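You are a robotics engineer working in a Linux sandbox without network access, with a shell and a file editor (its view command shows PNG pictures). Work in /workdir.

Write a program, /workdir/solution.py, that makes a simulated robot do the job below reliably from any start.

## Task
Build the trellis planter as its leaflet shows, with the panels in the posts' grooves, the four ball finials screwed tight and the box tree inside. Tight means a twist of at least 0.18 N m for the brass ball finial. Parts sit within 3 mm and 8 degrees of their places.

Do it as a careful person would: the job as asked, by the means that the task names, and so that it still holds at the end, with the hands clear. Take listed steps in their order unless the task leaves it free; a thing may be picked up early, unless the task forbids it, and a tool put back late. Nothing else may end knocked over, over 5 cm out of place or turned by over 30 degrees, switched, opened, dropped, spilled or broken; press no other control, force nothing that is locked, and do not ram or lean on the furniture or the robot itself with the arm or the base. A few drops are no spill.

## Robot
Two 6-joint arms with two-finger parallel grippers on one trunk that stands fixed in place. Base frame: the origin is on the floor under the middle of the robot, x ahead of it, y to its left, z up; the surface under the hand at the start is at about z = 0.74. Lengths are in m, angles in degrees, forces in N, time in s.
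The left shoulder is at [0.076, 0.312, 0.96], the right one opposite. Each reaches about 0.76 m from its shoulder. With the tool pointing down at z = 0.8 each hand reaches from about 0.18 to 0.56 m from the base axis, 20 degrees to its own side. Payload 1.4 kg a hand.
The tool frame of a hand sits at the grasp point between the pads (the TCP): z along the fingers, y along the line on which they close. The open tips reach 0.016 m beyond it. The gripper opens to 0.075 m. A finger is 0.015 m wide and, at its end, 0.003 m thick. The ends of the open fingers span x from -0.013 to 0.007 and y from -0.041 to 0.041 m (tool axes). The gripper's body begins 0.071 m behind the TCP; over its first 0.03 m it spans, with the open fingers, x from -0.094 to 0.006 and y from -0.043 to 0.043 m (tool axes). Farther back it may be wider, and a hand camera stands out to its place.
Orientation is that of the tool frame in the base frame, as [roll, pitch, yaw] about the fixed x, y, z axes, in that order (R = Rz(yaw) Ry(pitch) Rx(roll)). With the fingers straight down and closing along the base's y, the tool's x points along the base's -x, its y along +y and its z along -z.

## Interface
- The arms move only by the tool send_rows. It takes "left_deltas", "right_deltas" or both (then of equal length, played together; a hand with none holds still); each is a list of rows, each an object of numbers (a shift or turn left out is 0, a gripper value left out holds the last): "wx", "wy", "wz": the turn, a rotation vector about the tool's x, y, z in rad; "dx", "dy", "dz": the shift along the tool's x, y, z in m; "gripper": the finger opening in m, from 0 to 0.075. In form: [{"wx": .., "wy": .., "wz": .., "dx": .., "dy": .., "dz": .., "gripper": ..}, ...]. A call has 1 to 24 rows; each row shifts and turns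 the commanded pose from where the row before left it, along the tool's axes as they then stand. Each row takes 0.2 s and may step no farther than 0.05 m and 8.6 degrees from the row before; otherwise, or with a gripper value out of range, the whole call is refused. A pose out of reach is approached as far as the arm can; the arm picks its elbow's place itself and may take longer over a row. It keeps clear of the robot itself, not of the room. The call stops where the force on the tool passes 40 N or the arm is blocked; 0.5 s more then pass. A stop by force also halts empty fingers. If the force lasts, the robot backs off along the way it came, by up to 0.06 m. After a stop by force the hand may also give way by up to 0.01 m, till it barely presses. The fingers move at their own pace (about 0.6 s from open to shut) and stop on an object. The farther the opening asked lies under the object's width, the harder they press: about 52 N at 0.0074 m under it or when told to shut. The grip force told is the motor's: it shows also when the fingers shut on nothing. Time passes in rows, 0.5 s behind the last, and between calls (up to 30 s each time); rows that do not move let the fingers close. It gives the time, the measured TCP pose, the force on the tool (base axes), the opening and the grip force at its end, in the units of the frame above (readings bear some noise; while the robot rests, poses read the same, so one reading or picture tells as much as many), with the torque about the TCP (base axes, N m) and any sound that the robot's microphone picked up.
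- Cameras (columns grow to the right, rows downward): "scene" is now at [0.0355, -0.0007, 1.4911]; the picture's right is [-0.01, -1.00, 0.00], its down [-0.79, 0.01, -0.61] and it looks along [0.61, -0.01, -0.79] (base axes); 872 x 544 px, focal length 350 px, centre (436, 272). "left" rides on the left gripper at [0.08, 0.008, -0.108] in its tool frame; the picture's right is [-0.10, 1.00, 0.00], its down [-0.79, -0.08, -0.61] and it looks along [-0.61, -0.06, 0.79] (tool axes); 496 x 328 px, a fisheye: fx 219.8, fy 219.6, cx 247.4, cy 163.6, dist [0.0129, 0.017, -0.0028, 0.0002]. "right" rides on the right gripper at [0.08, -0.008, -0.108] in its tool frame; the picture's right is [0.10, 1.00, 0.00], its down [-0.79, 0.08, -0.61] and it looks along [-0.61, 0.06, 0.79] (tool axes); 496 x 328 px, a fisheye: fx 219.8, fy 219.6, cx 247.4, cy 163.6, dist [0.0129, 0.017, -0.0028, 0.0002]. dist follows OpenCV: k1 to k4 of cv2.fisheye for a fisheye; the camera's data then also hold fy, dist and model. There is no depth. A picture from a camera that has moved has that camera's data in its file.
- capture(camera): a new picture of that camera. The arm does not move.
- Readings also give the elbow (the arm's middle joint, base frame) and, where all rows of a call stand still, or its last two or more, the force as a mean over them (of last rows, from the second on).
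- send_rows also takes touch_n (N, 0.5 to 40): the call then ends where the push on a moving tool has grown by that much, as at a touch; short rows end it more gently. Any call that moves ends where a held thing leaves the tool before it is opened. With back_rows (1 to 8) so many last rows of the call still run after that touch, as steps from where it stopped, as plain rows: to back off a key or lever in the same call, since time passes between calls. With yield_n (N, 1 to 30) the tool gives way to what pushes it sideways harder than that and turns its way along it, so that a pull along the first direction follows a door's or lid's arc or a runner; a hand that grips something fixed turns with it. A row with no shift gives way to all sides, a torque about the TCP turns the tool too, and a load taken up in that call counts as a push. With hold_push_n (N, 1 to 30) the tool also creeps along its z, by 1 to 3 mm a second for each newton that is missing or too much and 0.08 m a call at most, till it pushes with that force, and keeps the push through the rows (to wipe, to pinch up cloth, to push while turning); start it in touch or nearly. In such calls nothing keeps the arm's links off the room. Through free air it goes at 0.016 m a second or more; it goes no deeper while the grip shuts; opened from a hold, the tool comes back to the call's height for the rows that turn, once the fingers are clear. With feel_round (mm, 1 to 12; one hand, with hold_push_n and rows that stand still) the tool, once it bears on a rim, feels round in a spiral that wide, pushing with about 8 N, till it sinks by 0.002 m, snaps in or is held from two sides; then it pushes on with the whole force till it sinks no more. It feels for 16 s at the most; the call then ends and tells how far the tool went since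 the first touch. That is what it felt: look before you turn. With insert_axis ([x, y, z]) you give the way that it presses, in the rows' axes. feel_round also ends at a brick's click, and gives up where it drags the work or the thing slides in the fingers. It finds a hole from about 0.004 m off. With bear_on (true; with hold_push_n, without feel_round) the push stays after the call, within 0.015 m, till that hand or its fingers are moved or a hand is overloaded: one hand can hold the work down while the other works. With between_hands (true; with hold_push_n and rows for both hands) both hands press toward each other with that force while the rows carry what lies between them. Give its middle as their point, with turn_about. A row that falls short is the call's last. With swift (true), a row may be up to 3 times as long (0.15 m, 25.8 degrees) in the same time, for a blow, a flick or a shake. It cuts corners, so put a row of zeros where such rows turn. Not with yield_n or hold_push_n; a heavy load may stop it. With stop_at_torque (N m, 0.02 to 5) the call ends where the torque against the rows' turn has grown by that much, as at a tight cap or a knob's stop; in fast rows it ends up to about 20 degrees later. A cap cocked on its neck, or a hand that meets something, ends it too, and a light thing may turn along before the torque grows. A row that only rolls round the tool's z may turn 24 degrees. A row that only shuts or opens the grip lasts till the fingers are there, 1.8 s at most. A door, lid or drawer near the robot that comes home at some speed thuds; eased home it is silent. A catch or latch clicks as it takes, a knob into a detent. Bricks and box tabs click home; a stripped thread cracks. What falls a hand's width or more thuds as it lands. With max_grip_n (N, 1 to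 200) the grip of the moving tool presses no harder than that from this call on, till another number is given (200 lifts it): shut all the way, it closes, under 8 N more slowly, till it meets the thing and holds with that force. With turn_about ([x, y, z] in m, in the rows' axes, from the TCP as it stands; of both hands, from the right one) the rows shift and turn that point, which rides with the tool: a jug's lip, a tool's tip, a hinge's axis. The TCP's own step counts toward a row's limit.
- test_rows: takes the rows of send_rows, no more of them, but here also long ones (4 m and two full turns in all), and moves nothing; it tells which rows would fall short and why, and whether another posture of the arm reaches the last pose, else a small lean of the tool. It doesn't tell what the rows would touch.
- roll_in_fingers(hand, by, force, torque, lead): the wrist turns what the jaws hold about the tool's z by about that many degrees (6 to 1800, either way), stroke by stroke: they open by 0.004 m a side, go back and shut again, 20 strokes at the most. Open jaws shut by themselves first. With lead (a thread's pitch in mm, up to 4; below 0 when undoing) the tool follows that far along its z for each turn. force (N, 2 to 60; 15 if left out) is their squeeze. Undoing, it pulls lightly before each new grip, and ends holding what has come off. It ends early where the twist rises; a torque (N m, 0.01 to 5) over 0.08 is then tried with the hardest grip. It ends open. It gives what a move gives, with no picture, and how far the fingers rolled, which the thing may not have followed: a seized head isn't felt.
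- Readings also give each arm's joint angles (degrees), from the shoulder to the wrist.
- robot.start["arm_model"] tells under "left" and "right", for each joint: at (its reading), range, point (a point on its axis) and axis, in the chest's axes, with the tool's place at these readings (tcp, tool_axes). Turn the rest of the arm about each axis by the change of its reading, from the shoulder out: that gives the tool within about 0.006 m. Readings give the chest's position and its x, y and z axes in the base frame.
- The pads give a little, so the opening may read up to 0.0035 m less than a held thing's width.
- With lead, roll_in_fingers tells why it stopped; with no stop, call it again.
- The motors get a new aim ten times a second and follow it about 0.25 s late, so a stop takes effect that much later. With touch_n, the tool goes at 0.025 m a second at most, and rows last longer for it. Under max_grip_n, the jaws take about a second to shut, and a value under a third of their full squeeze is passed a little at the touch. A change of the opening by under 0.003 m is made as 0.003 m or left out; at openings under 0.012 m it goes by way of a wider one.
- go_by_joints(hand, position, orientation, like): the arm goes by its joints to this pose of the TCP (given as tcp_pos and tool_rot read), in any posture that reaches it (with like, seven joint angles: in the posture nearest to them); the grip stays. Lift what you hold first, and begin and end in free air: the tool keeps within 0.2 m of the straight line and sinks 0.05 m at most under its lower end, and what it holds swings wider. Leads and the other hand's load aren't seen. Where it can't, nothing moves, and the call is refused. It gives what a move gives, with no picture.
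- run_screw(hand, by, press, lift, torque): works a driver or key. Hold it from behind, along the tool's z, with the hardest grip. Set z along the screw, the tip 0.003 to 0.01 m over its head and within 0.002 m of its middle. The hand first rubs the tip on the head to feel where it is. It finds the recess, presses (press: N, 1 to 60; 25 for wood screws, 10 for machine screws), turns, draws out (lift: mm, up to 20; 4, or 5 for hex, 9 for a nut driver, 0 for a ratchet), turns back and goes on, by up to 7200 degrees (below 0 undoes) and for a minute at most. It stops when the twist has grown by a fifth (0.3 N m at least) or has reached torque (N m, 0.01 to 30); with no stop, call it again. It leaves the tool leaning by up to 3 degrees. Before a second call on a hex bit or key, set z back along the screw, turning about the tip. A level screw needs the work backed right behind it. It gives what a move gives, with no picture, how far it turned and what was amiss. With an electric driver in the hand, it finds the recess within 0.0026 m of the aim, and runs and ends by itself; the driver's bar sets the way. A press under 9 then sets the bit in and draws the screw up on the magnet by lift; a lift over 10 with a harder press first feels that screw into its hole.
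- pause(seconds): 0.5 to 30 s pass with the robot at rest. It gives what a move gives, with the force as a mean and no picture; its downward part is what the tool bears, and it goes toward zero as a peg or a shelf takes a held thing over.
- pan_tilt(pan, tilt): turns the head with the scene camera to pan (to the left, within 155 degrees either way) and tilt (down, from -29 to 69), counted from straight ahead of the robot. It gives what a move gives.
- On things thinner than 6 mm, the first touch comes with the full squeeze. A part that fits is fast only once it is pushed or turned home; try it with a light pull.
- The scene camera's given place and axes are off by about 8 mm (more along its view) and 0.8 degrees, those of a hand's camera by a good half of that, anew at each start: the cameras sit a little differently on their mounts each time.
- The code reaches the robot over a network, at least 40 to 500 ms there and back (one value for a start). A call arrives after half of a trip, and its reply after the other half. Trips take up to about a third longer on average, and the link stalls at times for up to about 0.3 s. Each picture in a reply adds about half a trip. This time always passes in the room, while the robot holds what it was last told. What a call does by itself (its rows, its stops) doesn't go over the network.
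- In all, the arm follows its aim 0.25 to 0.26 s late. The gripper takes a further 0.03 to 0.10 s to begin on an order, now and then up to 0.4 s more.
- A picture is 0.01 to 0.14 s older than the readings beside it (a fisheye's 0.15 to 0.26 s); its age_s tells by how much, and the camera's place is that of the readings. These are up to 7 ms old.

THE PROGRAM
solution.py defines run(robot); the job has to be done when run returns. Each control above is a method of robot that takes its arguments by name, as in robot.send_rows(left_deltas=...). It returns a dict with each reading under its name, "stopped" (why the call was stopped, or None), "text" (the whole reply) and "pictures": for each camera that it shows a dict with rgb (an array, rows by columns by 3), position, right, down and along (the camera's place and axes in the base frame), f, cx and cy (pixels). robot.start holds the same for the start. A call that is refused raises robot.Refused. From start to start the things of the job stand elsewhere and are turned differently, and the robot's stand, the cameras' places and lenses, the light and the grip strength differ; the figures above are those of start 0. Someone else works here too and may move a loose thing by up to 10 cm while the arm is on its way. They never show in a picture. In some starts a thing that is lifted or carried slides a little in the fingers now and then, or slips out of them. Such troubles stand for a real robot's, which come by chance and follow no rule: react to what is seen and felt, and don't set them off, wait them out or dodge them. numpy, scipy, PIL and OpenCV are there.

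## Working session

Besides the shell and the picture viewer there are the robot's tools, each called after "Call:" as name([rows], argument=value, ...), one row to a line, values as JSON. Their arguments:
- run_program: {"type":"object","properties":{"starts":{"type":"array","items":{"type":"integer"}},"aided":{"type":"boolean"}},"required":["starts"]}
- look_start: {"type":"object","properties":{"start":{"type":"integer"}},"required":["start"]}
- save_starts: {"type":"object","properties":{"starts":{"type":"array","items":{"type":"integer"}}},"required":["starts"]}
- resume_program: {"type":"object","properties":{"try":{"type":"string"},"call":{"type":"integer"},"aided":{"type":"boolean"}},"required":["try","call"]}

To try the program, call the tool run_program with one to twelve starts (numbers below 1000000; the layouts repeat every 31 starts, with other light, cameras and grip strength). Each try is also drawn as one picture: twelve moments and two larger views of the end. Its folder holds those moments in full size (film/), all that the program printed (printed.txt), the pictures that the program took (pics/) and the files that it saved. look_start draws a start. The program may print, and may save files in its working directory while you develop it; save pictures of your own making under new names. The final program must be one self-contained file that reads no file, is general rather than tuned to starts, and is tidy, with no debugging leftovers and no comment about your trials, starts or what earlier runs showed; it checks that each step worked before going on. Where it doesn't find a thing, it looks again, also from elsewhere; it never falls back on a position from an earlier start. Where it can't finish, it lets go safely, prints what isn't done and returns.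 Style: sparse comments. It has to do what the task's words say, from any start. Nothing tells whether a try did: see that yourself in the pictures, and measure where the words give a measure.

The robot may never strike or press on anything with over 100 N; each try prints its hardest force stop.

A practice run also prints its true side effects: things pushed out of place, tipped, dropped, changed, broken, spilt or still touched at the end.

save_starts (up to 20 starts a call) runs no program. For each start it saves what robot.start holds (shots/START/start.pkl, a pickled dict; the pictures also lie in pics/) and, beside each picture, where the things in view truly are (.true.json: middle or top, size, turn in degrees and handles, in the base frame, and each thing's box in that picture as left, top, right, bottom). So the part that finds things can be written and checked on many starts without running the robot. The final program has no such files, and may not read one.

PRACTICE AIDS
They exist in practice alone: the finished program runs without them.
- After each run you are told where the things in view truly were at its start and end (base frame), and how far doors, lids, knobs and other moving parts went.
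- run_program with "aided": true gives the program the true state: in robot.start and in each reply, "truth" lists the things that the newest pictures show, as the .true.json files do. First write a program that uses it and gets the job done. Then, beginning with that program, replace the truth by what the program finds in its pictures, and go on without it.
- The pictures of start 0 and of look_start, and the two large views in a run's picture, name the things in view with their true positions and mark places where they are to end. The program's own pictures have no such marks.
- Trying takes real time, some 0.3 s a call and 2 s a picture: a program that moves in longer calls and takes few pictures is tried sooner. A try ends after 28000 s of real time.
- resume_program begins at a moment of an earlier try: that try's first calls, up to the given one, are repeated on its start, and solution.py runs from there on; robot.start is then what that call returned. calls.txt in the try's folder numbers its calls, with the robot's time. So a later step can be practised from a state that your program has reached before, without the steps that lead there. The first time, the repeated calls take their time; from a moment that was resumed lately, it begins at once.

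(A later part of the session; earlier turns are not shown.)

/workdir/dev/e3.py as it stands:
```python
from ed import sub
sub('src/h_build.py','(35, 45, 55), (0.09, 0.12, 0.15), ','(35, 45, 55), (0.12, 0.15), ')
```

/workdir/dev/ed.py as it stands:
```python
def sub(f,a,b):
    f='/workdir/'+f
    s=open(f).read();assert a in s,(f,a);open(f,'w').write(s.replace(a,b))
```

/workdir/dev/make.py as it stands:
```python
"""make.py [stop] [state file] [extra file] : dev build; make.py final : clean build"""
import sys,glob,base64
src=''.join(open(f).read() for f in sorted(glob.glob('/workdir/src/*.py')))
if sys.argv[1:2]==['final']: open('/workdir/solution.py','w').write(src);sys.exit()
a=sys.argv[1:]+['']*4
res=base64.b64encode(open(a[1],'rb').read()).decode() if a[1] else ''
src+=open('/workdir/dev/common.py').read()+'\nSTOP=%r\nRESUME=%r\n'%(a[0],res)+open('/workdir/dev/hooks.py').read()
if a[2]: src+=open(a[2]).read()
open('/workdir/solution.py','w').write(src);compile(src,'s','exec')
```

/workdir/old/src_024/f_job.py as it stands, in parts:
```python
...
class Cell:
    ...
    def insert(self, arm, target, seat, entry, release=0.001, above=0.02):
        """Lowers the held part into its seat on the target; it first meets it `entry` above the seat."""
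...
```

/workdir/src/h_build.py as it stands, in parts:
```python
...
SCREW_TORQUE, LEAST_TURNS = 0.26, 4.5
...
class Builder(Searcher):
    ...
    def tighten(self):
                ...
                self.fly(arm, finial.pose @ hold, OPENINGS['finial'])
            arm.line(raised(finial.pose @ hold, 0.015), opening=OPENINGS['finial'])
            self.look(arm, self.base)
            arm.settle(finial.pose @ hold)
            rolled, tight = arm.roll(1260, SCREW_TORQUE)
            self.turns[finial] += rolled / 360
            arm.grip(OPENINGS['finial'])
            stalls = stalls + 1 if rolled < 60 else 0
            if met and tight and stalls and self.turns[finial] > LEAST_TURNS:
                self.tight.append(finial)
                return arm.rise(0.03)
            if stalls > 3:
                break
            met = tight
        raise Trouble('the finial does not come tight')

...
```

View /tmp/ends035.png

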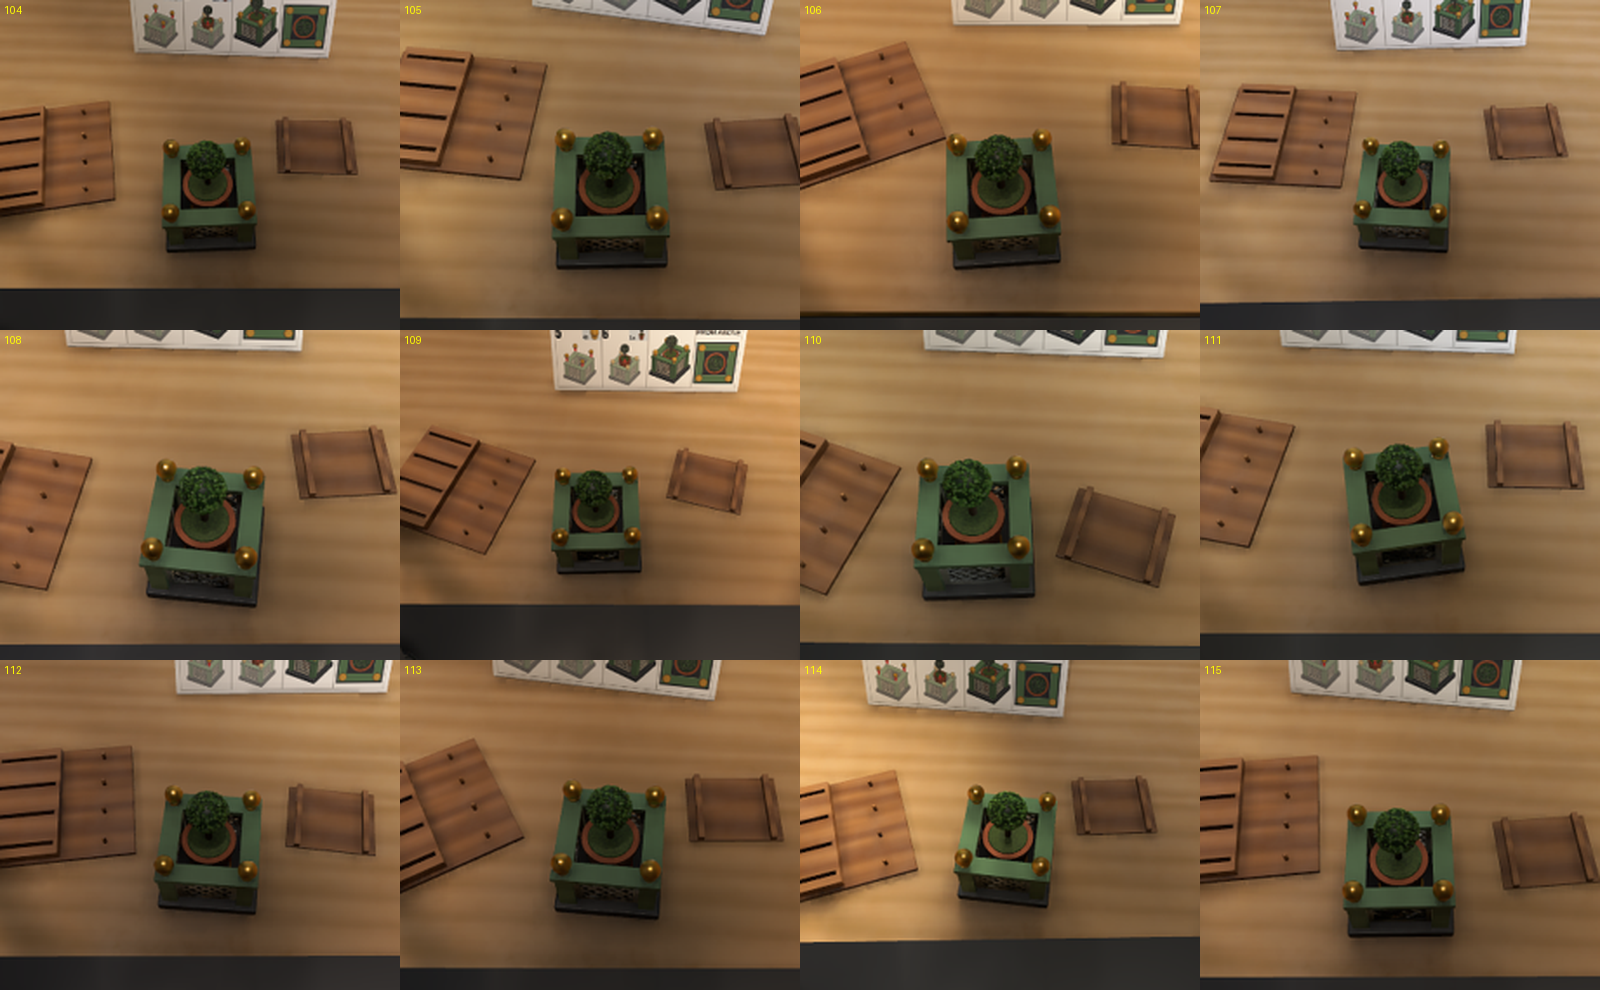

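```bash
cd /workdir; ls -d runs/0*_start* | cut -c6-8 | uniq -c | tr '\n' ' '; echo; grep -H "^TROUBLE" runs/0{2,3}*/log.txt | grep -v "^runs/033" | sed 's/ call [0-9]*//; s#/log.txt:TROUBLE##; s#runs/##' | cut -c1-120 | tail -70
```

```text
      1 003       1 004       1 005       1 006       1 007       3 008       2 009       5 023      10 024       1 025      12 026       2 027      12 028      12 029       1 030      12 031      12 032      12 033      12 034      12 035 
031_start71 set_down/5 neither hand can get at it
031_start72 slide_in/5 the arm was stopped on its way
031_start72 slide_in/5 the arm was stopped on its way
031_start72 slide_in/6 the panel does not sit in its place
031_start72 slide_in/6 the panel does not go in
031_start72 slide_in/6 the panel does not go in
031_start72 slide_in/6 the panel does not go in
031_start72 fetch_panel/6 neither hand can get at it
031_start72 fetch_panel/6 neither hand can get at it
031_start72 fetch_panel/6 neither hand can get at it
031_start73 slide_in/5 the arm was stopped on its way
031_start74 slide_in/5 the arm was stopped on its way
031_start74 slide_in/5 the arm was stopped on its way
031_start75 slide_in/5 the arm was stopped on its way
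031_start75 slide_in/5 the arm was stopped on its way
031_start76 fetch_panel/6 the arm was stopped on its way
031_start77 slide_in/5 the arm was stopped on its way
031_start77 slide_in/5 the arm was stopped on its way
031_start77 slide_in/5 the arm was stopped on its way
031_start77 stand_up/5 the panel lies flat, too wide for the fingers
031_start77 fetch_panel/6 the arm was stopped on its way
031_start77 stand_up/6 the panel lies flat, too wide for the fingers
031_start77 stand_up/7 the panel lies flat, too wide for the fingers
031_start77 stand_up/7 the panel lies flat, too wide for the fingers
031_start77 stand_up/7 the panel lies flat, too wide for the fingers
031_start77 stand_up/7 the panel lies flat, too wide for the fingers
031_start77 stand_up/7 the panel lies flat, too wide for the fingers
031_start77 stand_up/7 the panel lies flat, too wide for the fingers
031_start77 stand_up/7 the panel lies flat, too wide for the fingers
031_start77 stand_up/7 the panel lies flat, too wide for the fingers
031_start77 stand_up/7 the panel lies flat, too wide for the fingers
031_start78 fetch_panel/6 the arm was stopped on its way
031_start78 fetch_finial/11 the finial slipped out of the fingers
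031_start78 thread_on/12 the finial slipped out of the fingers
031_start79 slide_in/5 the arm was stopped on its way
031_start79 slide_in/5 the arm was stopped on its way
031_start79 fetch_panel/6 the arm was stopped on its way
032_start80 slide_in/7 the panel does not go in
032_start80 fetch_finial/9 the finial slipped out of the fingers
032_start82 slide_in/0 the post slipped out of the fingers
032_start82 stand_up/0 neither hand can get at it
032_start82 thread_on/11 the finial slipped out of the fingers
032_start83 slide_in/8 the rim slipped out of the fingers
032_start83 fetch_rim/8 the fingers missed the rim
032_start83 fetch_rim/8 the fingers missed the rim
032_start83 fetch_rim/8 the fingers missed the rim
032_start83 fetch_rim/8 the fingers missed the rim
032_start83 fetch_rim/8 the fingers missed the rim
032_start83 fetch_rim/8 the fingers missed the rim
032_start83 fetch_rim/8 the fingers missed the rim
032_start86 thread_on/11 the finial slipped out of the fingers
032_start87 slide_in/2 the post slipped out of the fingers
032_start87 fetch_post/3 the fingers missed the post
032_start87 fetch_post/3 the fingers missed the post
032_start87 fetch_post/3 neither hand can get at it
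032_start87 fetch_post/3 neither hand can get at it
032_start87 fetch_post/3 neither hand can get at it
032_start87 fetch_post/3 neither hand can get at it
032_start87 fetch_post/3 neither hand can get at it
032_start89 fetch_rim/8 the rim slipped out of the fingers
032_start89 thread_on/10 the finial slipped out of the fingers
032_start89 fetch_finial/10 the finial slipped out of the fingers
032_start91 fetch_finial/11 the finial is not where it was
034_start100 centre_in/17 the tree slipped out of the fingers
034_start102 thread_on/11 the finial slipped out of the fingers
034_start102 set_down/12 the finial slipped out of the fingers
034_start102 fetch_finial/12 the finial slipped out of the fingers
034_start102 tighten/15 the arm was stopped on its way
034_start93 fetch_panel/7 the arm was stopped on its way
034_start96 fetch_finial/11 the finial is not where it was
```

```bash
cd /workdir; grep -h "roll_in" runs/034_start94/log.txt | cut -c1-400 | tail -8; echo; grep -h "roll_in" runs/03[0-4]*/log.txt | sed 's/^ *!! [0-9]* //; s/[0-9.]\+/N/g' | sort | uniq -c | sort -rn | cut -c1-330 | head -20
```

```text
   !! 607 roll_in_fingers None ['fingers rolled: 1000.0', 'strokes: 7']
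   !! 613 roll_in_fingers None ['fingers rolled: 1000.0', 'strokes: 7']
   !! 619 roll_in_fingers the twist at the wrist rose to the torque asked for ['fingers rolled: 212.0', 'strokes: 4', 'stopped: the twist at the wrist rose to the torque asked for']
   !! 625 roll_in_fingers the twist at the wrist rose to the torque asked for ['fingers rolled: 4.0', 'strokes: 2', 'stopped: the twist at the wrist rose to the torque asked for']
   !! 634 roll_in_fingers the grip shut on nothing ['fingers rolled: 640.0', 'strokes: 5', 'stopped: the grip shut on nothing']
   !! 641 roll_in_fingers the grip shut on nothing ['fingers rolled: 640.0', 'strokes: 5', 'stopped: the grip shut on nothing']
   !! 648 roll_in_fingers the twist at the wrist rose to the torque asked for ['fingers rolled: 706.0', 'strokes: 7', 'stopped: the twist at the wrist rose to the torque asked for']
   !! 654 roll_in_fingers the twist at the wrist rose to the torque asked for ['fingers rolled: 58.0', 'strokes: 2', 'stopped: the twist at the wrist rose to the torque asked for']

    267 roll_in_fingers None ['fingers rolled: N', 'strokes: N']
    266 roll_in_fingers the twist at the wrist rose to the torque asked for ['fingers rolled: N', 'strokes: N', 'stopped: the twist at the wrist rose to the torque asked for']
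     55 roll_in_fingers the grip shut on nothing ['fingers rolled: N', 'strokes: N', 'stopped: the grip shut on nothing']
      9 roll_in_fingers the arm has no room for the strokes ['fingers rolled: N', 'strokes: N', 'stopped: the arm has no room for the strokes']
```

```bash
cd /workdir; ls -t dev | head -20; diff <(sed -n '/^def scenario/,$p' runs/033_start80/solution.py) /dev/null | cut -c3-220 | tail -90; for d in runs/033_start*; do echo "$d $(cat $d/printed.txt | head -2 | cut -c1-150) | $(grep -c '^TROUBLE' $d/log.txt) | $(grep '^==' $d/log.txt | tail -1)"; done
```

```text
t29.py
t28.py
t27.py
t26.py
t25.py
x_drop2.py
dry.py
hooks.py
t24.py
e3.py
t23.py
e2.py
e1.py
t22.py
t21.py
t20.py
x_res.py
t19.py
t18.py
t17.py
49d0
def scenario(job): pass
def run(robot):
    np.set_printoptions(suppress=True,linewidth=200,precision=3)
    rec=_Rec(robot);_G['t0']=_time.time()
    if RESUME: job,rec.n=loads(base64.b64decode(RESUME),rec);_G['k']=500
    else: job=Builder(rec)
    _G['job']=job
    try: scenario(job);job.build()
    except _Stop: pass
    except Exception: traceback.print_exc(file=_log);_b.print(traceback.format_exc()[-300:])
    for a in job.arms.values(): log(a.side,'errors',a.errors.local,'friction',a.friction,'sag',a.sag)
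    T=_G['troubles'];_b.print('reached',_G.get('name'),'troubles',T[:6],len(T),'cpu %.0f'%_time.process_time())
    pickle.dump(_moves,open('moves.pkl','wb'))

def scenario(job):
    import random
    rnd=random.Random(int(round(job.robot.start['left_tcp_pos'][0]*1e4))+SEED)
    S=dict(i=0,t=0,dropped=[],out=[])
    loose=job.loose
    Builder.__getstate__=lambda s:{k:v for k,v in s.__dict__.items() if k!='loose'}
    job.tight=list(job.finials)
    now=lambda:_G.get('last',{}).get('time',0)
    def loose2(k):
        if S['i']>=len(PLAN) or k!=PLAN[S['i']][0]: return []
        return loose(k)
    job.loose=loose2
    ap=Builder.approach
    def drop(self,arm,seat,height):
        p=arm.held
        if p not in S['dropped'] and sum(q.kind==p.kind for q in S['dropped'])<PLAN[S['i']][2]:
            S['dropped'].append(p);h=rnd.choice((0,0.03,0.06,0.09) if p.kind!='tree' else (0.02,0.06,0.1));log('DROP',p.kind,h)
            S['t']=now()
            arm.rise(h+0.002);arm.grip(min(arm.gap+0.004,0.075));arm.grip(min(arm.gap+0.012,0.075));arm.rise(0.02,free=False);arm.grip(0)
            arm.line(arm.pose)
        if p.kind=='panel': log('RETAKEN panel');S['out'].append('panel retaken');_b.print(S['out']);raise _Stop
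        return ap(self,arm,seat,height)
    Builder.approach=drop
    ns=Builder.next_step
    def ns2(job):
        while S['i']<len(PLAN):
            kind,count,_=PLAN[S['i']];n=sum(t.kind==kind for t in job.group(job.base))
            late=S['dropped'] and S['dropped'][-1].kind==kind and S['dropped'][-1].parent is not job.base and now()-S['t']>(200 if kind=='panel' else 480)
            if (n<count and not late) or any(a.held for a in job.arms.values()): break
            S['out'].append('%s %d/%d'%(kind,n,count));S['i']+=1;job.failures=0
        if S['i']>=len(PLAN) or now()>2500: _b.print(S['out']);raise _Stop
        return ns(job)
    Builder.next_step=ns2
SEED=1
PLAN=[('post',4,3),('rim',1,1),('finial',1,1),('tree',1,1),('panel',1,1)]
    slices_having_nans = np.isnan(arr[-1, ...]) | 15 | == seek/11 call 886 t 2230 real 2665
runs/033_start81 ['post 4/4', 'rim 1/1', 'finial 1/1', 'tree 1/1']
reached seek/11 troubles ['slide_in/4: the post slipped out of the fingers', 'slide_in/4: the post slipped out of the fingers', 'slide_in/4: the post  | 14 | == seek/11 call 911 t 2479 real 2871
runs/033_start82 ['post 3/4', 'rim 1/1', 'finial 1/1', 'tree 1/1']
reached seek/10 troubles ['slide_in/4: the post slipped out of the fingers', 'slide_in/4: the post slipped out of the fingers', 'slide_in/4: the post  | 14 | == seek/10 call 963 t 2451 real 2834
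    slices_having_nans = np.isnan(arr[-1, ...]) | 16 | == seek/10 call 869 t 1892 real 2353
    slices_having_nans = np.isnan(arr[-1, ...]) | 20 | == seek/11 call 1049 t 2472 real 3031
runs/033_start85 ['post 4/4', 'rim 1/1', 'finial 0/1', 'tree 0/1']
reached seek/9 troubles ['slide_in/4: the post slipped out of the fingers', 'slide_in/4: the post slipped out of the fingers', 'slide_in/4: the post s | 15 | == seek/9 call 1135 t 2486 real 3928
runs/033_start86 ['post 4/4', 'rim 1/1', 'finial 1/1', 'tree 1/1']
reached seek/11 troubles ['slide_in/4: the post slipped out of the fingers', 'slide_in/4: the post slipped out of the fingers', 'slide_in/4: the post  | 19 | == seek/11 call 939 t 2431 real 2931
runs/033_start87 ['post 4/4', 'rim 1/1', 'finial 1/1', 'tree 1/1']
reached seek/11 troubles ['slide_in/4: the post slipped out of the fingers', 'slide_in/4: the post slipped out of the fingers', 'fetch_post/4: the pos | 16 | == seek/11 call 961 t 2475 real 2848
    slices_having_nans = np.isnan(arr[-1, ...]) | 15 | == seek/11 call 680 t 1706 real 2231
    slices_having_nans = np.isnan(arr[-1, ...]) | 11 | == seek/11 call 710 t 1532 real 2034
runs/033_start90 ['post 4/4', 'rim 1/1', 'finial 1/1', 'tree 0/1']
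reached seek/10 troubles ['slide_in/4: the post slipped out of the fingers', 'slide_in/4: the post slipped out of the fingers', 'slide_in/4: the post  | 23 | == seek/10 call 1048 t 2496 real 2968
runs/033_start91 ['post 3/4', 'rim 1/1', 'finial 0/1', 'tree 1/1']
reached regroup/9 troubles ['slide_in/4: the post slipped out of the fingers', 'slide_in/4: the post slipped out of the fingers', 'slide_in/4: the pos | 14 | == regroup/9 call 1070 t 2492 real 3375
```

```bash
cd /workdir; python - <<'E'
import sys; sys.path.insert(0,'/workdir/dev')
from ed import sub
sub('src/h_build.py',"if met and tight and stalls and self.turns[finial] > LEAST_TURNS:","if met and tight and (rolled < 30 or stalls > 1) and self.turns[finial] > LEAST_TURNS:")
E
cd dev; timeout 500 python dry.py 5 17 2>&1 | tail -3; cd ..; python dev/make.py final; diff old/solution_035_final.py solution.py; cp solution.py old/solution_036_final.py
```

```text
5 calls 380 base [0.32 0.03] pulls 1 | 3 3 5 7 2 22 5 6 2 6 20 11 0 0 5 5 5 43 35 39 31 2 |  
17 calls 385 base [0.32 0.06] pulls 1 | 3 3 3 5 2 21 3 14 2 6 2 6 1 2 5 12 6 37 47 29 38 0 |  
2057c2057
<             if met and tight and stalls and self.turns[finial] > LEAST_TURNS:
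---
>             if met and tight and (rolled < 30 or stalls > 1) and self.turns[finial] > LEAST_TURNS:
```

Call:
run_program(starts=[116,117,118,119,120,121,122,123,124,125,126,127])

```text
start 116: the program ran to its end; ended at 2988 s after 777 calls; force stops 0; side effects: none; picture: runs/036_start116/film.png
truly, at the start (base frame, m): slate base middle [0.545, 0.013, 0.807], turned -103.0 degrees; grooved corner post middle [0.337, 0.297, 0.791], turned -111.0 degrees; trellis panel middle [0.384, 0.418, 0.792], turned -111.0 degrees; grooved corner post middle [0.391, 0.276, 0.791], turned -21.0 degrees; trellis panel middle [0.438, 0.397, 0.792], turned -111.0 degrees; grooved corner post middle [0.445, 0.255, 0.791], turned 69.0 degrees; trellis panel middle [0.492, 0.377, 0.792], turned -111.0 degrees; grooved corner post middle [0.5, 0.234, 0.791], turned 159.0 degrees; trellis panel middle [0.546, 0.356, 0.792], turned -111.0 degrees; square top rim middle [0.463, -0.181, 0.762], turned -81.0 degrees; potted box tree middle [0.631, -0.236, 0.838], turned -95.0 degrees; brass ball finial middle [0.4, -0.302, 0.756], turned -75.0 degrees; brass ball finial middle [0.533, -0.349, 0.756], turned -74.0 degrees; brass ball finial middle [0.486, -0.308, 0.756], turned -82.0 degrees; brass ball finial middle [0.394, -0.361, 0.756], turned -122.0 degrees; glass drip pan middle [0.433, 0.555, 0.75], turned -90.0 degrees
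truly, at the end (base frame, m): slate base middle [0.332, 0.035, 0.807], turned -82.0 degrees; grooved corner post middle [0.379, 0.098, 0.809], turned -172.0 degrees; trellis panel middle [0.324, 0.091, 0.808], turned -172.0 degrees; grooved corner post middle [0.268, 0.083, 0.809], turned -82.0 degrees; trellis panel middle [0.276, 0.028, 0.808], turned 98.0 degrees; grooved corner post middle [0.283, -0.028, 0.809], turned 8.0 degrees; trellis panel middle [0.339, -0.02, 0.808], turned -172.0 degrees; grooved corner post middle [0.394, -0.013, 0.809], turned 98.0 degrees; trellis panel middle [0.387, 0.043, 0.808], turned 98.0 degrees; square top rim middle [0.331, 0.034, 0.857], turned -82.0 degrees; potted box tree middle [0.332, 0.035, 0.864], turned -51.0 degrees; brass ball finial middle [0.379, 0.098, 0.878], turned -64.0 degrees; brass ball finial middle [0.395, -0.013, 0.878], turned -49.0 degrees; brass ball finial middle [0.268, 0.082, 0.878], turned -67.0 degrees; brass ball finial middle [0.284, -0.028, 0.878], turned -86.0 degrees; glass drip pan middle [0.433, 0.555, 0.75], turned -90.0 degrees

start 117: the program ran to its end; ended at 2257 s after 669 calls; force stops 0; side effects: none; picture: runs/036_start117/film.png
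truly, at the start (base frame, m): slate base middle [0.563, 0.009, 0.807], turned -90.0 degrees; grooved corner post middle [0.319, 0.273, 0.791], turned -104.0 degrees; trellis panel middle [0.351, 0.399, 0.792], turned -104.0 degrees; grooved corner post middle [0.375, 0.259, 0.791], turned -14.0 degrees; trellis panel middle [0.407, 0.385, 0.792], turned -104.0 degrees; grooved corner post middle [0.431, 0.244, 0.791], turned 76.0 degrees; trellis panel middle [0.463, 0.371, 0.792], turned -104.0 degrees; grooved corner post middle [0.488, 0.23, 0.791], turned 166.0 degrees; trellis panel middle [0.519, 0.356, 0.792], turned -104.0 degrees; square top rim middle [0.415, -0.187, 0.762], turned -107.0 degrees; potted box tree middle [0.643, -0.238, 0.838], turned -93.0 degrees; brass ball finial middle [0.521, -0.363, 0.756], turned -106.0 degrees; brass ball finial middle [0.375, -0.349, 0.756], turned -108.0 degrees; brass ball finial middle [0.548, -0.289, 0.756], turned -80.0 degrees; brass ball finial middle [0.428, -0.311, 0.756], turned -52.0 degrees; rim rest middle [0.415, -0.187, 0.748], turned -107.0 degrees
truly, at the end (base frame, m): slate base middle [0.33, 0.028, 0.807], turned -95.0 degrees; grooved corner post middle [0.279, 0.089, 0.809], turned -96.0 degrees; trellis panel middle [0.335, 0.084, 0.808], turned 175.0 degrees; grooved corner post middle [0.269, -0.022, 0.809], turned -4.0 degrees; trellis panel middle [0.325, -0.027, 0.808], turned 175.0 degrees; grooved corner post middle [0.391, 0.079, 0.809], turned 173.0 degrees; trellis panel middle [0.274, 0.034, 0.808], turned 84.0 degrees; grooved corner post middle [0.38, -0.033, 0.809], turned 85.0 degrees; trellis panel middle [0.385, 0.024, 0.808], turned 85.0 degrees; square top rim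 middle [0.329, 0.028, 0.857], turned -96.0 degrees; potted box tree middle [0.329, 0.029, 0.864], turned -50.0 degrees; brass ball finial middle [0.38, -0.033, 0.878], turned -84.0 degrees; brass ball finial middle [0.391, 0.079, 0.878], turned -86.0 degrees; brass ball finial middle [0.279, 0.089, 0.878], turned -50.0 degrees; brass ball finial middle [0.269, -0.023, 0.878], turned -65.0 degrees; glass drip pan middle [0.433, 0.555, 0.75], turned -90.0 degrees

start 118: the program ran to its end; ended at 2236 s after 664 calls; force stops 0; side effects: none; picture: runs/036_start118/film.png
truly, at the start (base frame, m): slate base middle [0.523, 0.022, 0.807], turned -81.0 degrees; grooved corner post middle [0.348, 0.245, 0.791], turned -99.0 degrees; trellis panel middle [0.368, 0.374, 0.792], turned -99.0 degrees; grooved corner post middle [0.406, 0.237, 0.791], turned -9.0 degrees; trellis panel middle [0.425, 0.365, 0.792], turned -99.0 degrees; grooved corner post middle [0.463, 0.228, 0.791], turned 81.0 degrees; trellis panel middle [0.482, 0.357, 0.792], turned -99.0 degrees; grooved corner post middle [0.52, 0.22, 0.791], turned 171.0 degrees; trellis panel middle [0.54, 0.348, 0.792], turned -99.0 degrees; square top rim middle [0.454, -0.182, 0.762], turned -77.0 degrees; potted box tree middle [0.609, -0.214, 0.838], turned -91.0 degrees; brass ball finial middle [0.331, -0.211, 0.756], turned -76.0 degrees; brass ball finial middle [0.489, -0.425, 0.756], turned -67.0 degrees; brass ball finial middle [0.351, -0.306, 0.756], turned -96.0 degrees; brass ball finial middle [0.446, -0.36, 0.756], turned -91.0 degrees; glass drip pan middle [0.433, 0.555, 0.75], turned -90.0 degrees
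truly, at the end (base frame, m): slate base middle [0.322, 0.026, 0.807], turned -92.0 degrees; grooved corner post middle [0.268, 0.085, 0.809], turned -92.0 degrees; trellis panel middle [0.324, 0.082, 0.808], turned 178.0 degrees; grooved corner post middle [0.264, -0.027, 0.809], turned -2.0 degrees; trellis panel middle [0.267, 0.029, 0.808], turned 88.0 degrees; grooved corner post middle [0.38, 0.08, 0.809], turned 179.0 degrees; trellis panel middle [0.379, 0.024, 0.808], turned 88.0 degrees; grooved corner post middle [0.376, -0.032, 0.809], turned 88.0 degrees; trellis panel middle [0.321, -0.029, 0.808], turned 178.0 degrees; square top rim middle [0.323, 0.026, 0.857], turned -92.0 degrees; potted box tree middle [0.321, 0.027, 0.864], turned -50.0 degrees; brass ball finial middle [0.38, 0.08, 0.878], turned -72.0 degrees; brass ball finial middle [0.376, -0.032, 0.878], turned -34.0 degrees; brass ball finial middle [0.268, 0.084, 0.878], turned -59.0 degrees; brass ball finial middle [0.264, -0.028, 0.878], turned -64.0 degrees; glass drip pan middle [0.433, 0.555, 0.75], turned -90.0 degrees

start 119: the program ran to its end; ended at 2697 s after 741 calls; force stops 0; side effects: none; picture: runs/036_start119/film.png
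truly, at the start (base frame, m): slate base middle [0.521, 0.079, 0.807], turned -88.0 degrees; grooved corner post middle [0.351, 0.226, 0.791], turned -84.0 degrees; trellis panel middle [0.337, 0.355, 0.792], turned -84.0 degrees; grooved corner post middle [0.409, 0.232, 0.791], turned 6.0 degrees; trellis panel middle [0.395, 0.361, 0.792], turned -84.0 degrees; grooved corner post middle [0.467, 0.238, 0.791], turned 96.0 degrees; trellis panel middle [0.453, 0.367, 0.792], turned -84.0 degrees; grooved corner post middle [0.524, 0.244, 0.791], turned -174.0 degrees; trellis panel middle [0.51, 0.374, 0.792], turned -84.0 degrees; square top rim middle [0.456, -0.107, 0.762], turned -103.0 degrees; potted box tree middle [0.611, -0.164, 0.838], turned -90.0 degrees; brass ball finial middle [0.359, -0.234, 0.756], turned -65.0 degrees; brass ball finial middle [0.545, -0.284, 0.756], turned -112.0 degrees; brass ball finial middle [0.471, -0.244, 0.756], turned -84.0 degrees; brass ball finial middle [0.453, -0.32, 0.756], turned -55.0 degrees; panel rack middle [0.43, 0.31, 0.753], turned -84.0 degrees
truly, at the end (base frame, m): slate base middle [0.35, 0.074, 0.807], turned -92.0 degrees; grooved corner post middle [0.296, 0.132, 0.809], turned -92.0 degrees; trellis panel middle [0.352, 0.129, 0.808], turned -2.0 degrees; grooved corner post middle [0.292, 0.02, 0.809], turned -3.0 degrees; trellis panel middle [0.295, 0.076, 0.808], turned -92.0 degrees; grooved corner post middle [0.404, 0.016, 0.809], turned 87.0 degrees; trellis panel middle [0.348, 0.018, 0.808], turned 178.0 degrees; grooved corner post middle [0.408, 0.128, 0.809], turned 178.0 degrees; trellis panel middle [0.406, 0.072, 0.808], turned -92.0 degrees; square top rim middle [0.351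, 0.075, 0.857], turned -92.0 degrees; potted box tree middle [0.35, 0.075, 0.864], turned -50.0 degrees; brass ball finial middle [0.408, 0.128, 0.878], turned -50.0 degrees; brass ball finial middle [0.296, 0.132, 0.878], turned -78.0 degrees; brass ball finial middle [0.404, 0.016, 0.878], turned -61.0 degrees; brass ball finial middle [0.292, 0.02, 0.878], turned -20.0 degrees; panel rack middle [0.43, 0.31, 0.753], turned -84.0 degrees

start 120: the program ran to its end; ended at 2914 s after 730 calls; force stops 0; side effects: none; picture: runs/036_start120/film.png
truly, at the start (base frame, m): slate base middle [0.563, 0.027, 0.807], turned -78.0 degrees; grooved corner post middle [0.482, 0.191, 0.791], turned -66.0 degrees; trellis panel middle [0.43, 0.31, 0.792], turned -66.0 degrees; grooved corner post middle [0.535, 0.214, 0.791], turned 24.0 degrees; trellis panel middle [0.483, 0.333, 0.792], turned -66.0 degrees; grooved corner post middle [0.588, 0.238, 0.791], turned 114.0 degrees; trellis panel middle [0.536, 0.357, 0.792], turned -66.0 degrees; grooved corner post middle [0.641, 0.261, 0.791], turned -156.0 degrees; trellis panel middle [0.589, 0.38, 0.792], turned -66.0 degrees; square top rim middle [0.343, -0.147, 0.762], turned -119.0 degrees; potted box tree middle [0.652, -0.161, 0.838], turned -100.0 degrees; brass ball finial middle [0.408, -0.3, 0.756], turned -119.0 degrees; brass ball finial middle [0.382, -0.398, 0.756], turned -78.0 degrees; brass ball finial middle [0.569, -0.326, 0.756], turned -62.0 degrees; brass ball finial middle [0.503, -0.363, 0.756], turned -116.0 degrees; rim rest middle [0.343, -0.147, 0.748], turned -119.0 degrees
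truly, at the end (base frame, m): slate base middle [0.326, 0.058, 0.807], turned -87.0 degrees; grooved corner post middle [0.267, 0.112, 0.809], turned -87.0 degrees; trellis panel middle [0.323, 0.114, 0.808], turned 3.0 degrees; grooved corner post middle [0.273, 0.0, 0.809], turned 4.0 degrees; trellis panel middle [0.269, 0.056, 0.808], turned -87.0 degrees; grooved corner post middle [0.385, 0.005, 0.809], turned 92.0 degrees; trellis panel middle [0.328, 0.003, 0.808], turned 3.0 degrees; grooved corner post middle [0.379, 0.117, 0.809], turned -177.0 degrees; trellis panel middle [0.383, 0.062, 0.808], turned -87.0 degrees; square top rim middle [0.327, 0.06, 0.857], turned -87.0 degrees; potted box tree middle [0.328, 0.06, 0.864], turned -59.0 degrees; brass ball finial middle [0.273, 0.0, 0.878], turned -87.0 degrees; brass ball finial middle [0.379, 0.117, 0.878], turned -44.0 degrees; brass ball finial middle [0.267, 0.112, 0.878], turned -18.0 degrees; brass ball finial middle [0.385, 0.005, 0.878], turned -85.0 degrees; glass drip pan middle [0.433, 0.555, 0.75], turned -90.0 degrees

start 121: the program ran to its end; ended at 2345 s after 709 calls; force stops 0; side effects: none; picture: runs/036_start121/film.png
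truly, at the start (base frame, m): slate base middle [0.541, -0.008, 0.807], turned -96.0 degrees; grooved corner post middle [0.42, 0.274, 0.791], turned -78.0 degrees; trellis panel middle [0.394, 0.401, 0.792], turned -78.0 degrees; grooved corner post middle [0.477, 0.286, 0.791], turned 12.0 degrees; trellis panel middle [0.451, 0.413, 0.792], turned -78.0 degrees; grooved corner post middle [0.534, 0.298, 0.791], turned 102.0 degrees; trellis panel middle [0.508, 0.425, 0.792], turned -78.0 degrees; grooved corner post middle [0.591, 0.309, 0.791], turned -168.0 degrees; trellis panel middle [0.564, 0.437, 0.792], turned -78.0 degrees; square top rim middle [0.558, -0.194, 0.762], turned -85.0 degrees; potted box tree middle [0.707, -0.228, 0.838], turned -84.0 degrees; brass ball finial middle [0.35, -0.262, 0.756], turned -59.0 degrees; brass ball finial middle [0.408, -0.291, 0.756], turned -97.0 degrees; brass ball finial middle [0.448, -0.193, 0.756], turned -112.0 degrees; brass ball finial middle [0.458, -0.316, 0.756], turned -107.0 degrees; glass drip pan middle [0.483, 0.555, 0.75], turned -90.0 degrees
truly, at the end (base frame, m): slate base middle [0.329, 0.026, 0.807], turned -90.0 degrees; grooved corner post middle [0.273, 0.081, 0.809], turned -90.0 degrees; trellis panel middle [0.33, 0.081, 0.808], turned 0.0 degrees; grooved corner post middle [0.273, -0.031, 0.809], turned 0.0 degrees; trellis panel middle [0.273, 0.025, 0.808], turned -90.0 degrees; grooved corner post middle [0.385, 0.082, 0.809], turned -180.0 degrees; trellis panel middle [0.329, -0.03, 0.808], turned -180.0 degrees; grooved corner post middle [0.385, -0.03, 0.809], turned 90.0 degrees; trellis panel middle [0.385, 0.026, 0.808], turned 90.0 degrees; square top rim middle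 [0.329, 0.026, 0.857], turned -90.0 degrees; potted box tree middle [0.33, 0.027, 0.864], turned -40.0 degrees; brass ball finial middle [0.273, 0.081, 0.878], turned -29.0 degrees; brass ball finial middle [0.273, -0.031, 0.878], turned -105.0 degrees; brass ball finial middle [0.385, 0.082, 0.878], turned -107.0 degrees; brass ball finial middle [0.385, -0.03, 0.878], turned -88.0 degrees; panel rack middle [0.49, 0.365, 0.753], turned -78.0 degrees

start 122: the program ran to its end; ended at 2689 s after 768 calls; force stops 0; side effects: none; picture: runs/036_start122/film.png
truly, at the start (base frame, m): slate base middle [0.618, 0.016, 0.807], turned -79.0 degrees; grooved corner post middle [0.494, 0.182, 0.791], turned -66.0 degrees; trellis panel middle [0.441, 0.301, 0.792], turned -66.0 degrees; grooved corner post middle [0.547, 0.206, 0.791], turned 24.0 degrees; trellis panel middle [0.494, 0.324, 0.792], turned -66.0 degrees; grooved corner post middle [0.6, 0.229, 0.791], turned 114.0 degrees; trellis panel middle [0.547, 0.348, 0.792], turned -66.0 degrees; grooved corner post middle [0.653, 0.253, 0.791], turned -156.0 degrees; trellis panel middle [0.6, 0.371, 0.792], turned -66.0 degrees; square top rim middle [0.459, -0.166, 0.762], turned -87.0 degrees; potted box tree middle [0.69, -0.146, 0.838], turned -75.0 degrees; brass ball finial middle [0.346, -0.287, 0.756], turned -105.0 degrees; brass ball finial middle [0.396, -0.387, 0.756], turned -64.0 degrees; brass ball finial middle [0.542, -0.316, 0.756], turned -78.0 degrees; brass ball finial middle [0.588, -0.374, 0.756], turned -79.0 degrees; rim rest middle [0.459, -0.166, 0.748], turned -87.0 degrees
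truly, at the end (base frame, m): slate base middle [0.33, 0.046, 0.807], turned -84.0 degrees; grooved corner post middle [0.268, 0.096, 0.809], turned -84.0 degrees; trellis panel middle [0.324, 0.102, 0.808], turned 6.0 degrees; grooved corner post middle [0.279, -0.016, 0.809], turned 6.0 degrees; trellis panel middle [0.274, 0.04, 0.808], turned -84.0 degrees; grooved corner post middle [0.391, -0.004, 0.809], turned 95.0 degrees; trellis panel middle [0.335, -0.009, 0.808], turned 6.0 degrees; grooved corner post middle [0.38, 0.107, 0.809], turned -174.0 degrees; trellis panel middle [0.385, 0.051, 0.808], turned -84.0 degrees; square top rim middle [0.329, 0.044, 0.857], turned -84.0 degrees; potted box tree middle [0.33, 0.046, 0.864], turned -36.0 degrees; brass ball finial middle [0.279, -0.016, 0.878], turned -84.0 degrees; brass ball finial middle [0.38, 0.107, 0.878], turned -21.0 degrees; brass ball finial middle [0.268, 0.096, 0.878], turned -32.0 degrees; brass ball finial middle [0.391, -0.004, 0.878], turned -84.0 degrees; glass drip pan middle [0.483, 0.555, 0.75], turned -90.0 degrees

start 123: the program ran to its end; ended at 2755 s after 740 calls; force stops 0; side effects: none; picture: runs/036_start123/film.png
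truly, at the start (base frame, m): slate base middle [0.526, 0.006, 0.807], turned -104.0 degrees; grooved corner post middle [0.403, 0.258, 0.791], turned -119.0 degrees; trellis panel middle [0.466, 0.371, 0.792], turned -119.0 degrees; grooved corner post middle [0.454, 0.23, 0.791], turned -29.0 degrees; trellis panel middle [0.517, 0.343, 0.792], turned -119.0 degrees; grooved corner post middle [0.505, 0.202, 0.791], turned 61.0 degrees; trellis panel middle [0.568, 0.316, 0.792], turned -119.0 degrees; grooved corner post middle [0.556, 0.174, 0.791], turned 151.0 degrees; trellis panel middle [0.618, 0.288, 0.792], turned -119.0 degrees; square top rim middle [0.464, -0.184, 0.762], turned -90.0 degrees; potted box tree middle [0.669, -0.181, 0.838], turned -97.0 degrees; brass ball finial middle [0.528, -0.37, 0.756], turned -69.0 degrees; brass ball finial middle [0.357, -0.389, 0.756], turned -90.0 degrees; brass ball finial middle [0.571, -0.182, 0.756], turned -126.0 degrees; brass ball finial middle [0.583, -0.286, 0.756], turned -101.0 degrees; glass drip pan middle [0.433, 0.555, 0.75], turned -90.0 degrees
truly, at the end (base frame, m): slate base middle [0.325, 0.027, 0.807], turned -86.0 degrees; grooved corner post middle [0.378, 0.087, 0.809], turned -176.0 degrees; trellis panel middle [0.321, 0.084, 0.808], turned -176.0 degrees; grooved corner post middle [0.266, 0.079, 0.809], turned -87.0 degrees; trellis panel middle [0.27, 0.023, 0.808], turned 94.0 degrees; grooved corner post middle [0.273, -0.033, 0.809], turned 3.0 degrees; trellis panel middle [0.33, -0.029, 0.808], turned -176.0 degrees; grooved corner post middle [0.385, -0.025, 0.809], turned 94.0 degrees; trellis panel middle [0.381, 0.032, 0.808], turned 94.0 degrees; square top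 rim middle [0.325, 0.026, 0.857], turned -86.0 degrees; potted box tree middle [0.327, 0.027, 0.864], turned -57.0 degrees; brass ball finial middle [0.385, -0.025, 0.878], turned -49.0 degrees; brass ball finial middle [0.273, -0.033, 0.878], turned -80.0 degrees; brass ball finial middle [0.378, 0.086, 0.878], turned -83.0 degrees; brass ball finial middle [0.266, 0.079, 0.878], turned -61.0 degrees; glass drip pan middle [0.433, 0.555, 0.75], turned -90.0 degrees

start 124: the program ran to its end; ended at 2486 s after 699 calls; force stops 0; side effects: none; picture: runs/036_start124/film.png
truly, at the start (base frame, m): slate base middle [0.524, 0.031, 0.807], turned -89.0 degrees; grooved corner post middle [0.454, 0.304, 0.791], turned -100.0 degrees; trellis panel middle [0.477, 0.432, 0.792], turned -100.0 degrees; grooved corner post middle [0.511, 0.294, 0.791], turned -10.0 degrees; trellis panel middle [0.534, 0.422, 0.792], turned -100.0 degrees; grooved corner post middle [0.568, 0.284, 0.791], turned 80.0 degrees; trellis panel middle [0.591, 0.412, 0.792], turned -100.0 degrees; grooved corner post middle [0.625, 0.273, 0.791], turned 170.0 degrees; trellis panel middle [0.648, 0.401, 0.792], turned -100.0 degrees; square top rim middle [0.46, -0.157, 0.762], turned -99.0 degrees; potted box tree middle [0.645, -0.251, 0.838], turned -94.0 degrees; brass ball finial middle [0.429, -0.28, 0.756], turned -66.0 degrees; brass ball finial middle [0.335, -0.364, 0.756], turned -105.0 degrees; brass ball finial middle [0.52, -0.306, 0.756], turned -75.0 degrees; brass ball finial middle [0.53, -0.382, 0.756], turned -115.0 degrees; glass drip pan middle [0.433, 0.555, 0.75], turned -90.0 degrees
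truly, at the end (base frame, m): slate base middle [0.322, 0.033, 0.807], turned -93.0 degrees; grooved corner post middle [0.381, 0.086, 0.809], turned 176.0 degrees; trellis panel middle [0.325, 0.088, 0.808], turned 177.0 degrees; grooved corner post middle [0.269, 0.092, 0.809], turned -93.0 degrees; trellis panel middle [0.266, 0.036, 0.808], turned 87.0 degrees; grooved corner post middle [0.263, -0.02, 0.809], turned -3.0 degrees; trellis panel middle [0.378, 0.03, 0.808], turned 87.0 degrees; grooved corner post middle [0.375, -0.026, 0.809], turned 86.0 degrees; trellis panel middle [0.319, -0.022, 0.808], turned 177.0 degrees; square top rim middle [0.322, 0.032, 0.857], turned -93.0 degrees; potted box tree middle [0.322, 0.034, 0.864], turned -52.0 degrees; brass ball finial middle [0.375, -0.026, 0.878], turned -53.0 degrees; brass ball finial middle [0.263, -0.02, 0.878], turned -62.0 degrees; brass ball finial middle [0.269, 0.092, 0.878], turned -39.0 degrees; brass ball finial middle [0.381, 0.086, 0.878], turned -78.0 degrees; glass drip pan middle [0.433, 0.555, 0.75], turned -90.0 degrees

start 125: the program ran to its end; ended at 2222 s after 670 calls; force stops 0; side effects: none; picture: runs/036_start125/film.png
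truly, at the start (base frame, m): slate base middle [0.527, 0.024, 0.807], turned -92.0 degrees; grooved corner post middle [0.354, 0.257, 0.791], turned -115.0 degrees; trellis panel middle [0.41, 0.374, 0.792], turned -115.0 degrees; grooved corner post middle [0.406, 0.232, 0.791], turned -25.0 degrees; trellis panel middle [0.462, 0.35, 0.792], turned -115.0 degrees; grooved corner post middle [0.458, 0.207, 0.791], turned 65.0 degrees; trellis panel middle [0.514, 0.325, 0.792], turned -115.0 degrees; grooved corner post middle [0.511, 0.182, 0.791], turned 155.0 degrees; trellis panel middle [0.567, 0.3, 0.792], turned -115.0 degrees; square top rim middle [0.473, -0.174, 0.762], turned -80.0 degrees; potted box tree middle [0.67, -0.243, 0.838], turned -90.0 degrees; brass ball finial middle [0.297, -0.174, 0.756], turned -56.0 degrees; brass ball finial middle [0.413, -0.359, 0.756], turned -112.0 degrees; brass ball finial middle [0.535, -0.333, 0.756], turned -118.0 degrees; brass ball finial middle [0.51, -0.414, 0.756], turned -106.0 degrees; rim rest middle [0.473, -0.174, 0.748], turned -80.0 degrees
truly, at the end (base frame, m): slate base middle [0.333, 0.017, 0.807], turned -97.0 degrees; grooved corner post middle [0.396, 0.065, 0.809], turned 172.0 degrees; trellis panel middle [0.341, 0.072, 0.808], turned 172.0 degrees; grooved corner post middle [0.284, 0.08, 0.809], turned -97.0 degrees; trellis panel middle [0.278, 0.025, 0.808], turned 83.0 degrees; grooved corner post middle [0.27, -0.032, 0.809], turned -8.0 degrees; trellis panel middle [0.389, 0.01, 0.808], turned 82.0 degrees; grooved corner post middle [0.381, -0.046, 0.809], turned 81.0 degrees; trellis panel middle [0.326, -0.039, 0.808], turned 173.0 degrees; square top rim middle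 [0.333, 0.016, 0.857], turned -97.0 degrees; potted box tree middle [0.333, 0.018, 0.864], turned -45.0 degrees; brass ball finial middle [0.27, -0.032, 0.878], turned -53.0 degrees; brass ball finial middle [0.381, -0.046, 0.878], turned -117.0 degrees; brass ball finial middle [0.396, 0.065, 0.878], turned -111.0 degrees; brass ball finial middle [0.285, 0.079, 0.878], turned -58.0 degrees; glass drip pan middle [0.433, 0.555, 0.75], turned -90.0 degrees

start 126: the program ran to its end; ended at 2458 s after 742 calls; force stops 0; side effects: none; picture: runs/036_start126/film.png
truly, at the start (base frame, m): slate base middle [0.545, 0.043, 0.807], turned -92.0 degrees; grooved corner post middle [0.315, 0.242, 0.791], turned -77.0 degrees; trellis panel middle [0.285, 0.369, 0.792], turned -77.0 degrees; grooved corner post middle [0.371, 0.256, 0.791], turned 13.0 degrees; trellis panel middle [0.342, 0.382, 0.792], turned -77.0 degrees; grooved corner post middle [0.428, 0.269, 0.791], turned 103.0 degrees; trellis panel middle [0.398, 0.396, 0.792], turned -77.0 degrees; grooved corner post middle [0.484, 0.282, 0.791], turned -167.0 degrees; trellis panel middle [0.455, 0.409, 0.792], turned -77.0 degrees; square top rim middle [0.422, -0.175, 0.762], turned -112.0 degrees; potted box tree middle [0.628, -0.133, 0.838], turned -92.0 degrees; brass ball finial middle [0.528, -0.31, 0.756], turned -108.0 degrees; brass ball finial middle [0.449, -0.416, 0.756], turned -73.0 degrees; brass ball finial middle [0.38, -0.324, 0.756], turned -115.0 degrees; brass ball finial middle [0.357, -0.377, 0.756], turned -77.0 degrees; panel rack middle [0.382, 0.335, 0.753], turned -77.0 degrees
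truly, at the end (base frame, m): slate base middle [0.336, 0.046, 0.807], turned -87.0 degrees; grooved corner post middle [0.276, 0.099, 0.809], turned -87.0 degrees; trellis panel middle [0.332, 0.102, 0.808], turned 3.0 degrees; grooved corner post middle [0.283, -0.013, 0.809], turned 3.0 degrees; trellis panel middle [0.279, 0.043, 0.808], turned -87.0 degrees; grooved corner post middle [0.388, 0.106, 0.809], turned -177.0 degrees; trellis panel middle [0.391, 0.049, 0.808], turned -87.0 degrees; grooved corner post middle [0.394, -0.006, 0.809], turned 93.0 degrees; trellis panel middle [0.338, -0.009, 0.808], turned 3.0 degrees; square top rim middle [0.335, 0.047, 0.857], turned -87.0 degrees; potted box tree middle [0.334, 0.047, 0.864], turned -55.0 degrees; brass ball finial middle [0.276, 0.099, 0.878], turned -63.0 degrees; brass ball finial middle [0.388, 0.105, 0.878], turned -28.0 degrees; brass ball finial middle [0.283, -0.013, 0.878], turned -78.0 degrees; brass ball finial middle [0.395, -0.006, 0.878], turned -42.0 degrees; panel rack middle [0.382, 0.335, 0.753], turned -77.0 degrees

start 127: the program ran to its end; ended at 2643 s after 726 calls; force stops 0; side effects: none; picture: runs/036_start127/film.png
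truly, at the start (base frame, m): slate base middle [0.56, 0.013, 0.807], turned -125.0 degrees; grooved corner post middle [0.405, 0.21, 0.791], turned -73.0 degrees; trellis panel middle [0.367, 0.334, 0.792], turned -73.0 degrees; grooved corner post middle [0.46, 0.227, 0.791], turned 17.0 degrees; trellis panel middle [0.422, 0.351, 0.792], turned -73.0 degrees; grooved corner post middle [0.516, 0.244, 0.791], turned 107.0 degrees; trellis panel middle [0.478, 0.368, 0.792], turned -73.0 degrees; grooved corner post middle [0.571, 0.261, 0.791], turned -163.0 degrees; trellis panel middle [0.533, 0.385, 0.792], turned -73.0 degrees; square top rim middle [0.519, -0.192, 0.762], turned -93.0 degrees; potted box tree middle [0.67, -0.228, 0.838], turned -82.0 degrees; brass ball finial middle [0.331, -0.173, 0.756], turned -112.0 degrees; brass ball finial middle [0.401, -0.379, 0.756], turned -76.0 degrees; brass ball finial middle [0.499, -0.311, 0.756], turned -100.0 degrees; brass ball finial middle [0.503, -0.376, 0.756], turned -128.0 degrees; rim rest middle [0.519, -0.192, 0.748], turned -93.0 degrees
truly, at the end (base frame, m): slate base middle [0.323, 0.031, 0.807], turned -84.0 degrees; grooved corner post middle [0.262, 0.081, 0.809], turned -84.0 degrees; trellis panel middle [0.317, 0.087, 0.808], turned 6.0 degrees; grooved corner post middle [0.273, -0.03, 0.809], turned 6.0 degrees; trellis panel middle [0.268, 0.026, 0.808], turned -84.0 degrees; grooved corner post middle [0.374, 0.092, 0.809], turned -174.0 degrees; trellis panel middle [0.328, -0.024, 0.808], turned 6.0 degrees; grooved corner post middle [0.384, -0.019, 0.809], turned 96.0 degrees; trellis panel middle [0.379, 0.037, 0.808], turned -85.0 degrees; square top rim middle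 [0.322, 0.032, 0.857], turned -84.0 degrees; potted box tree middle [0.323, 0.032, 0.864], turned -37.0 degrees; brass ball finial middle [0.262, 0.081, 0.878], turned -99.0 degrees; brass ball finial middle [0.385, -0.019, 0.878], turned -45.0 degrees; brass ball finial middle [0.373, 0.092, 0.878], turned -118.0 degrees; brass ball finial middle [0.273, -0.031, 0.878], turned -94.0 degrees; panel rack middle [0.466, 0.307, 0.753], turned -73.0 degrees
```

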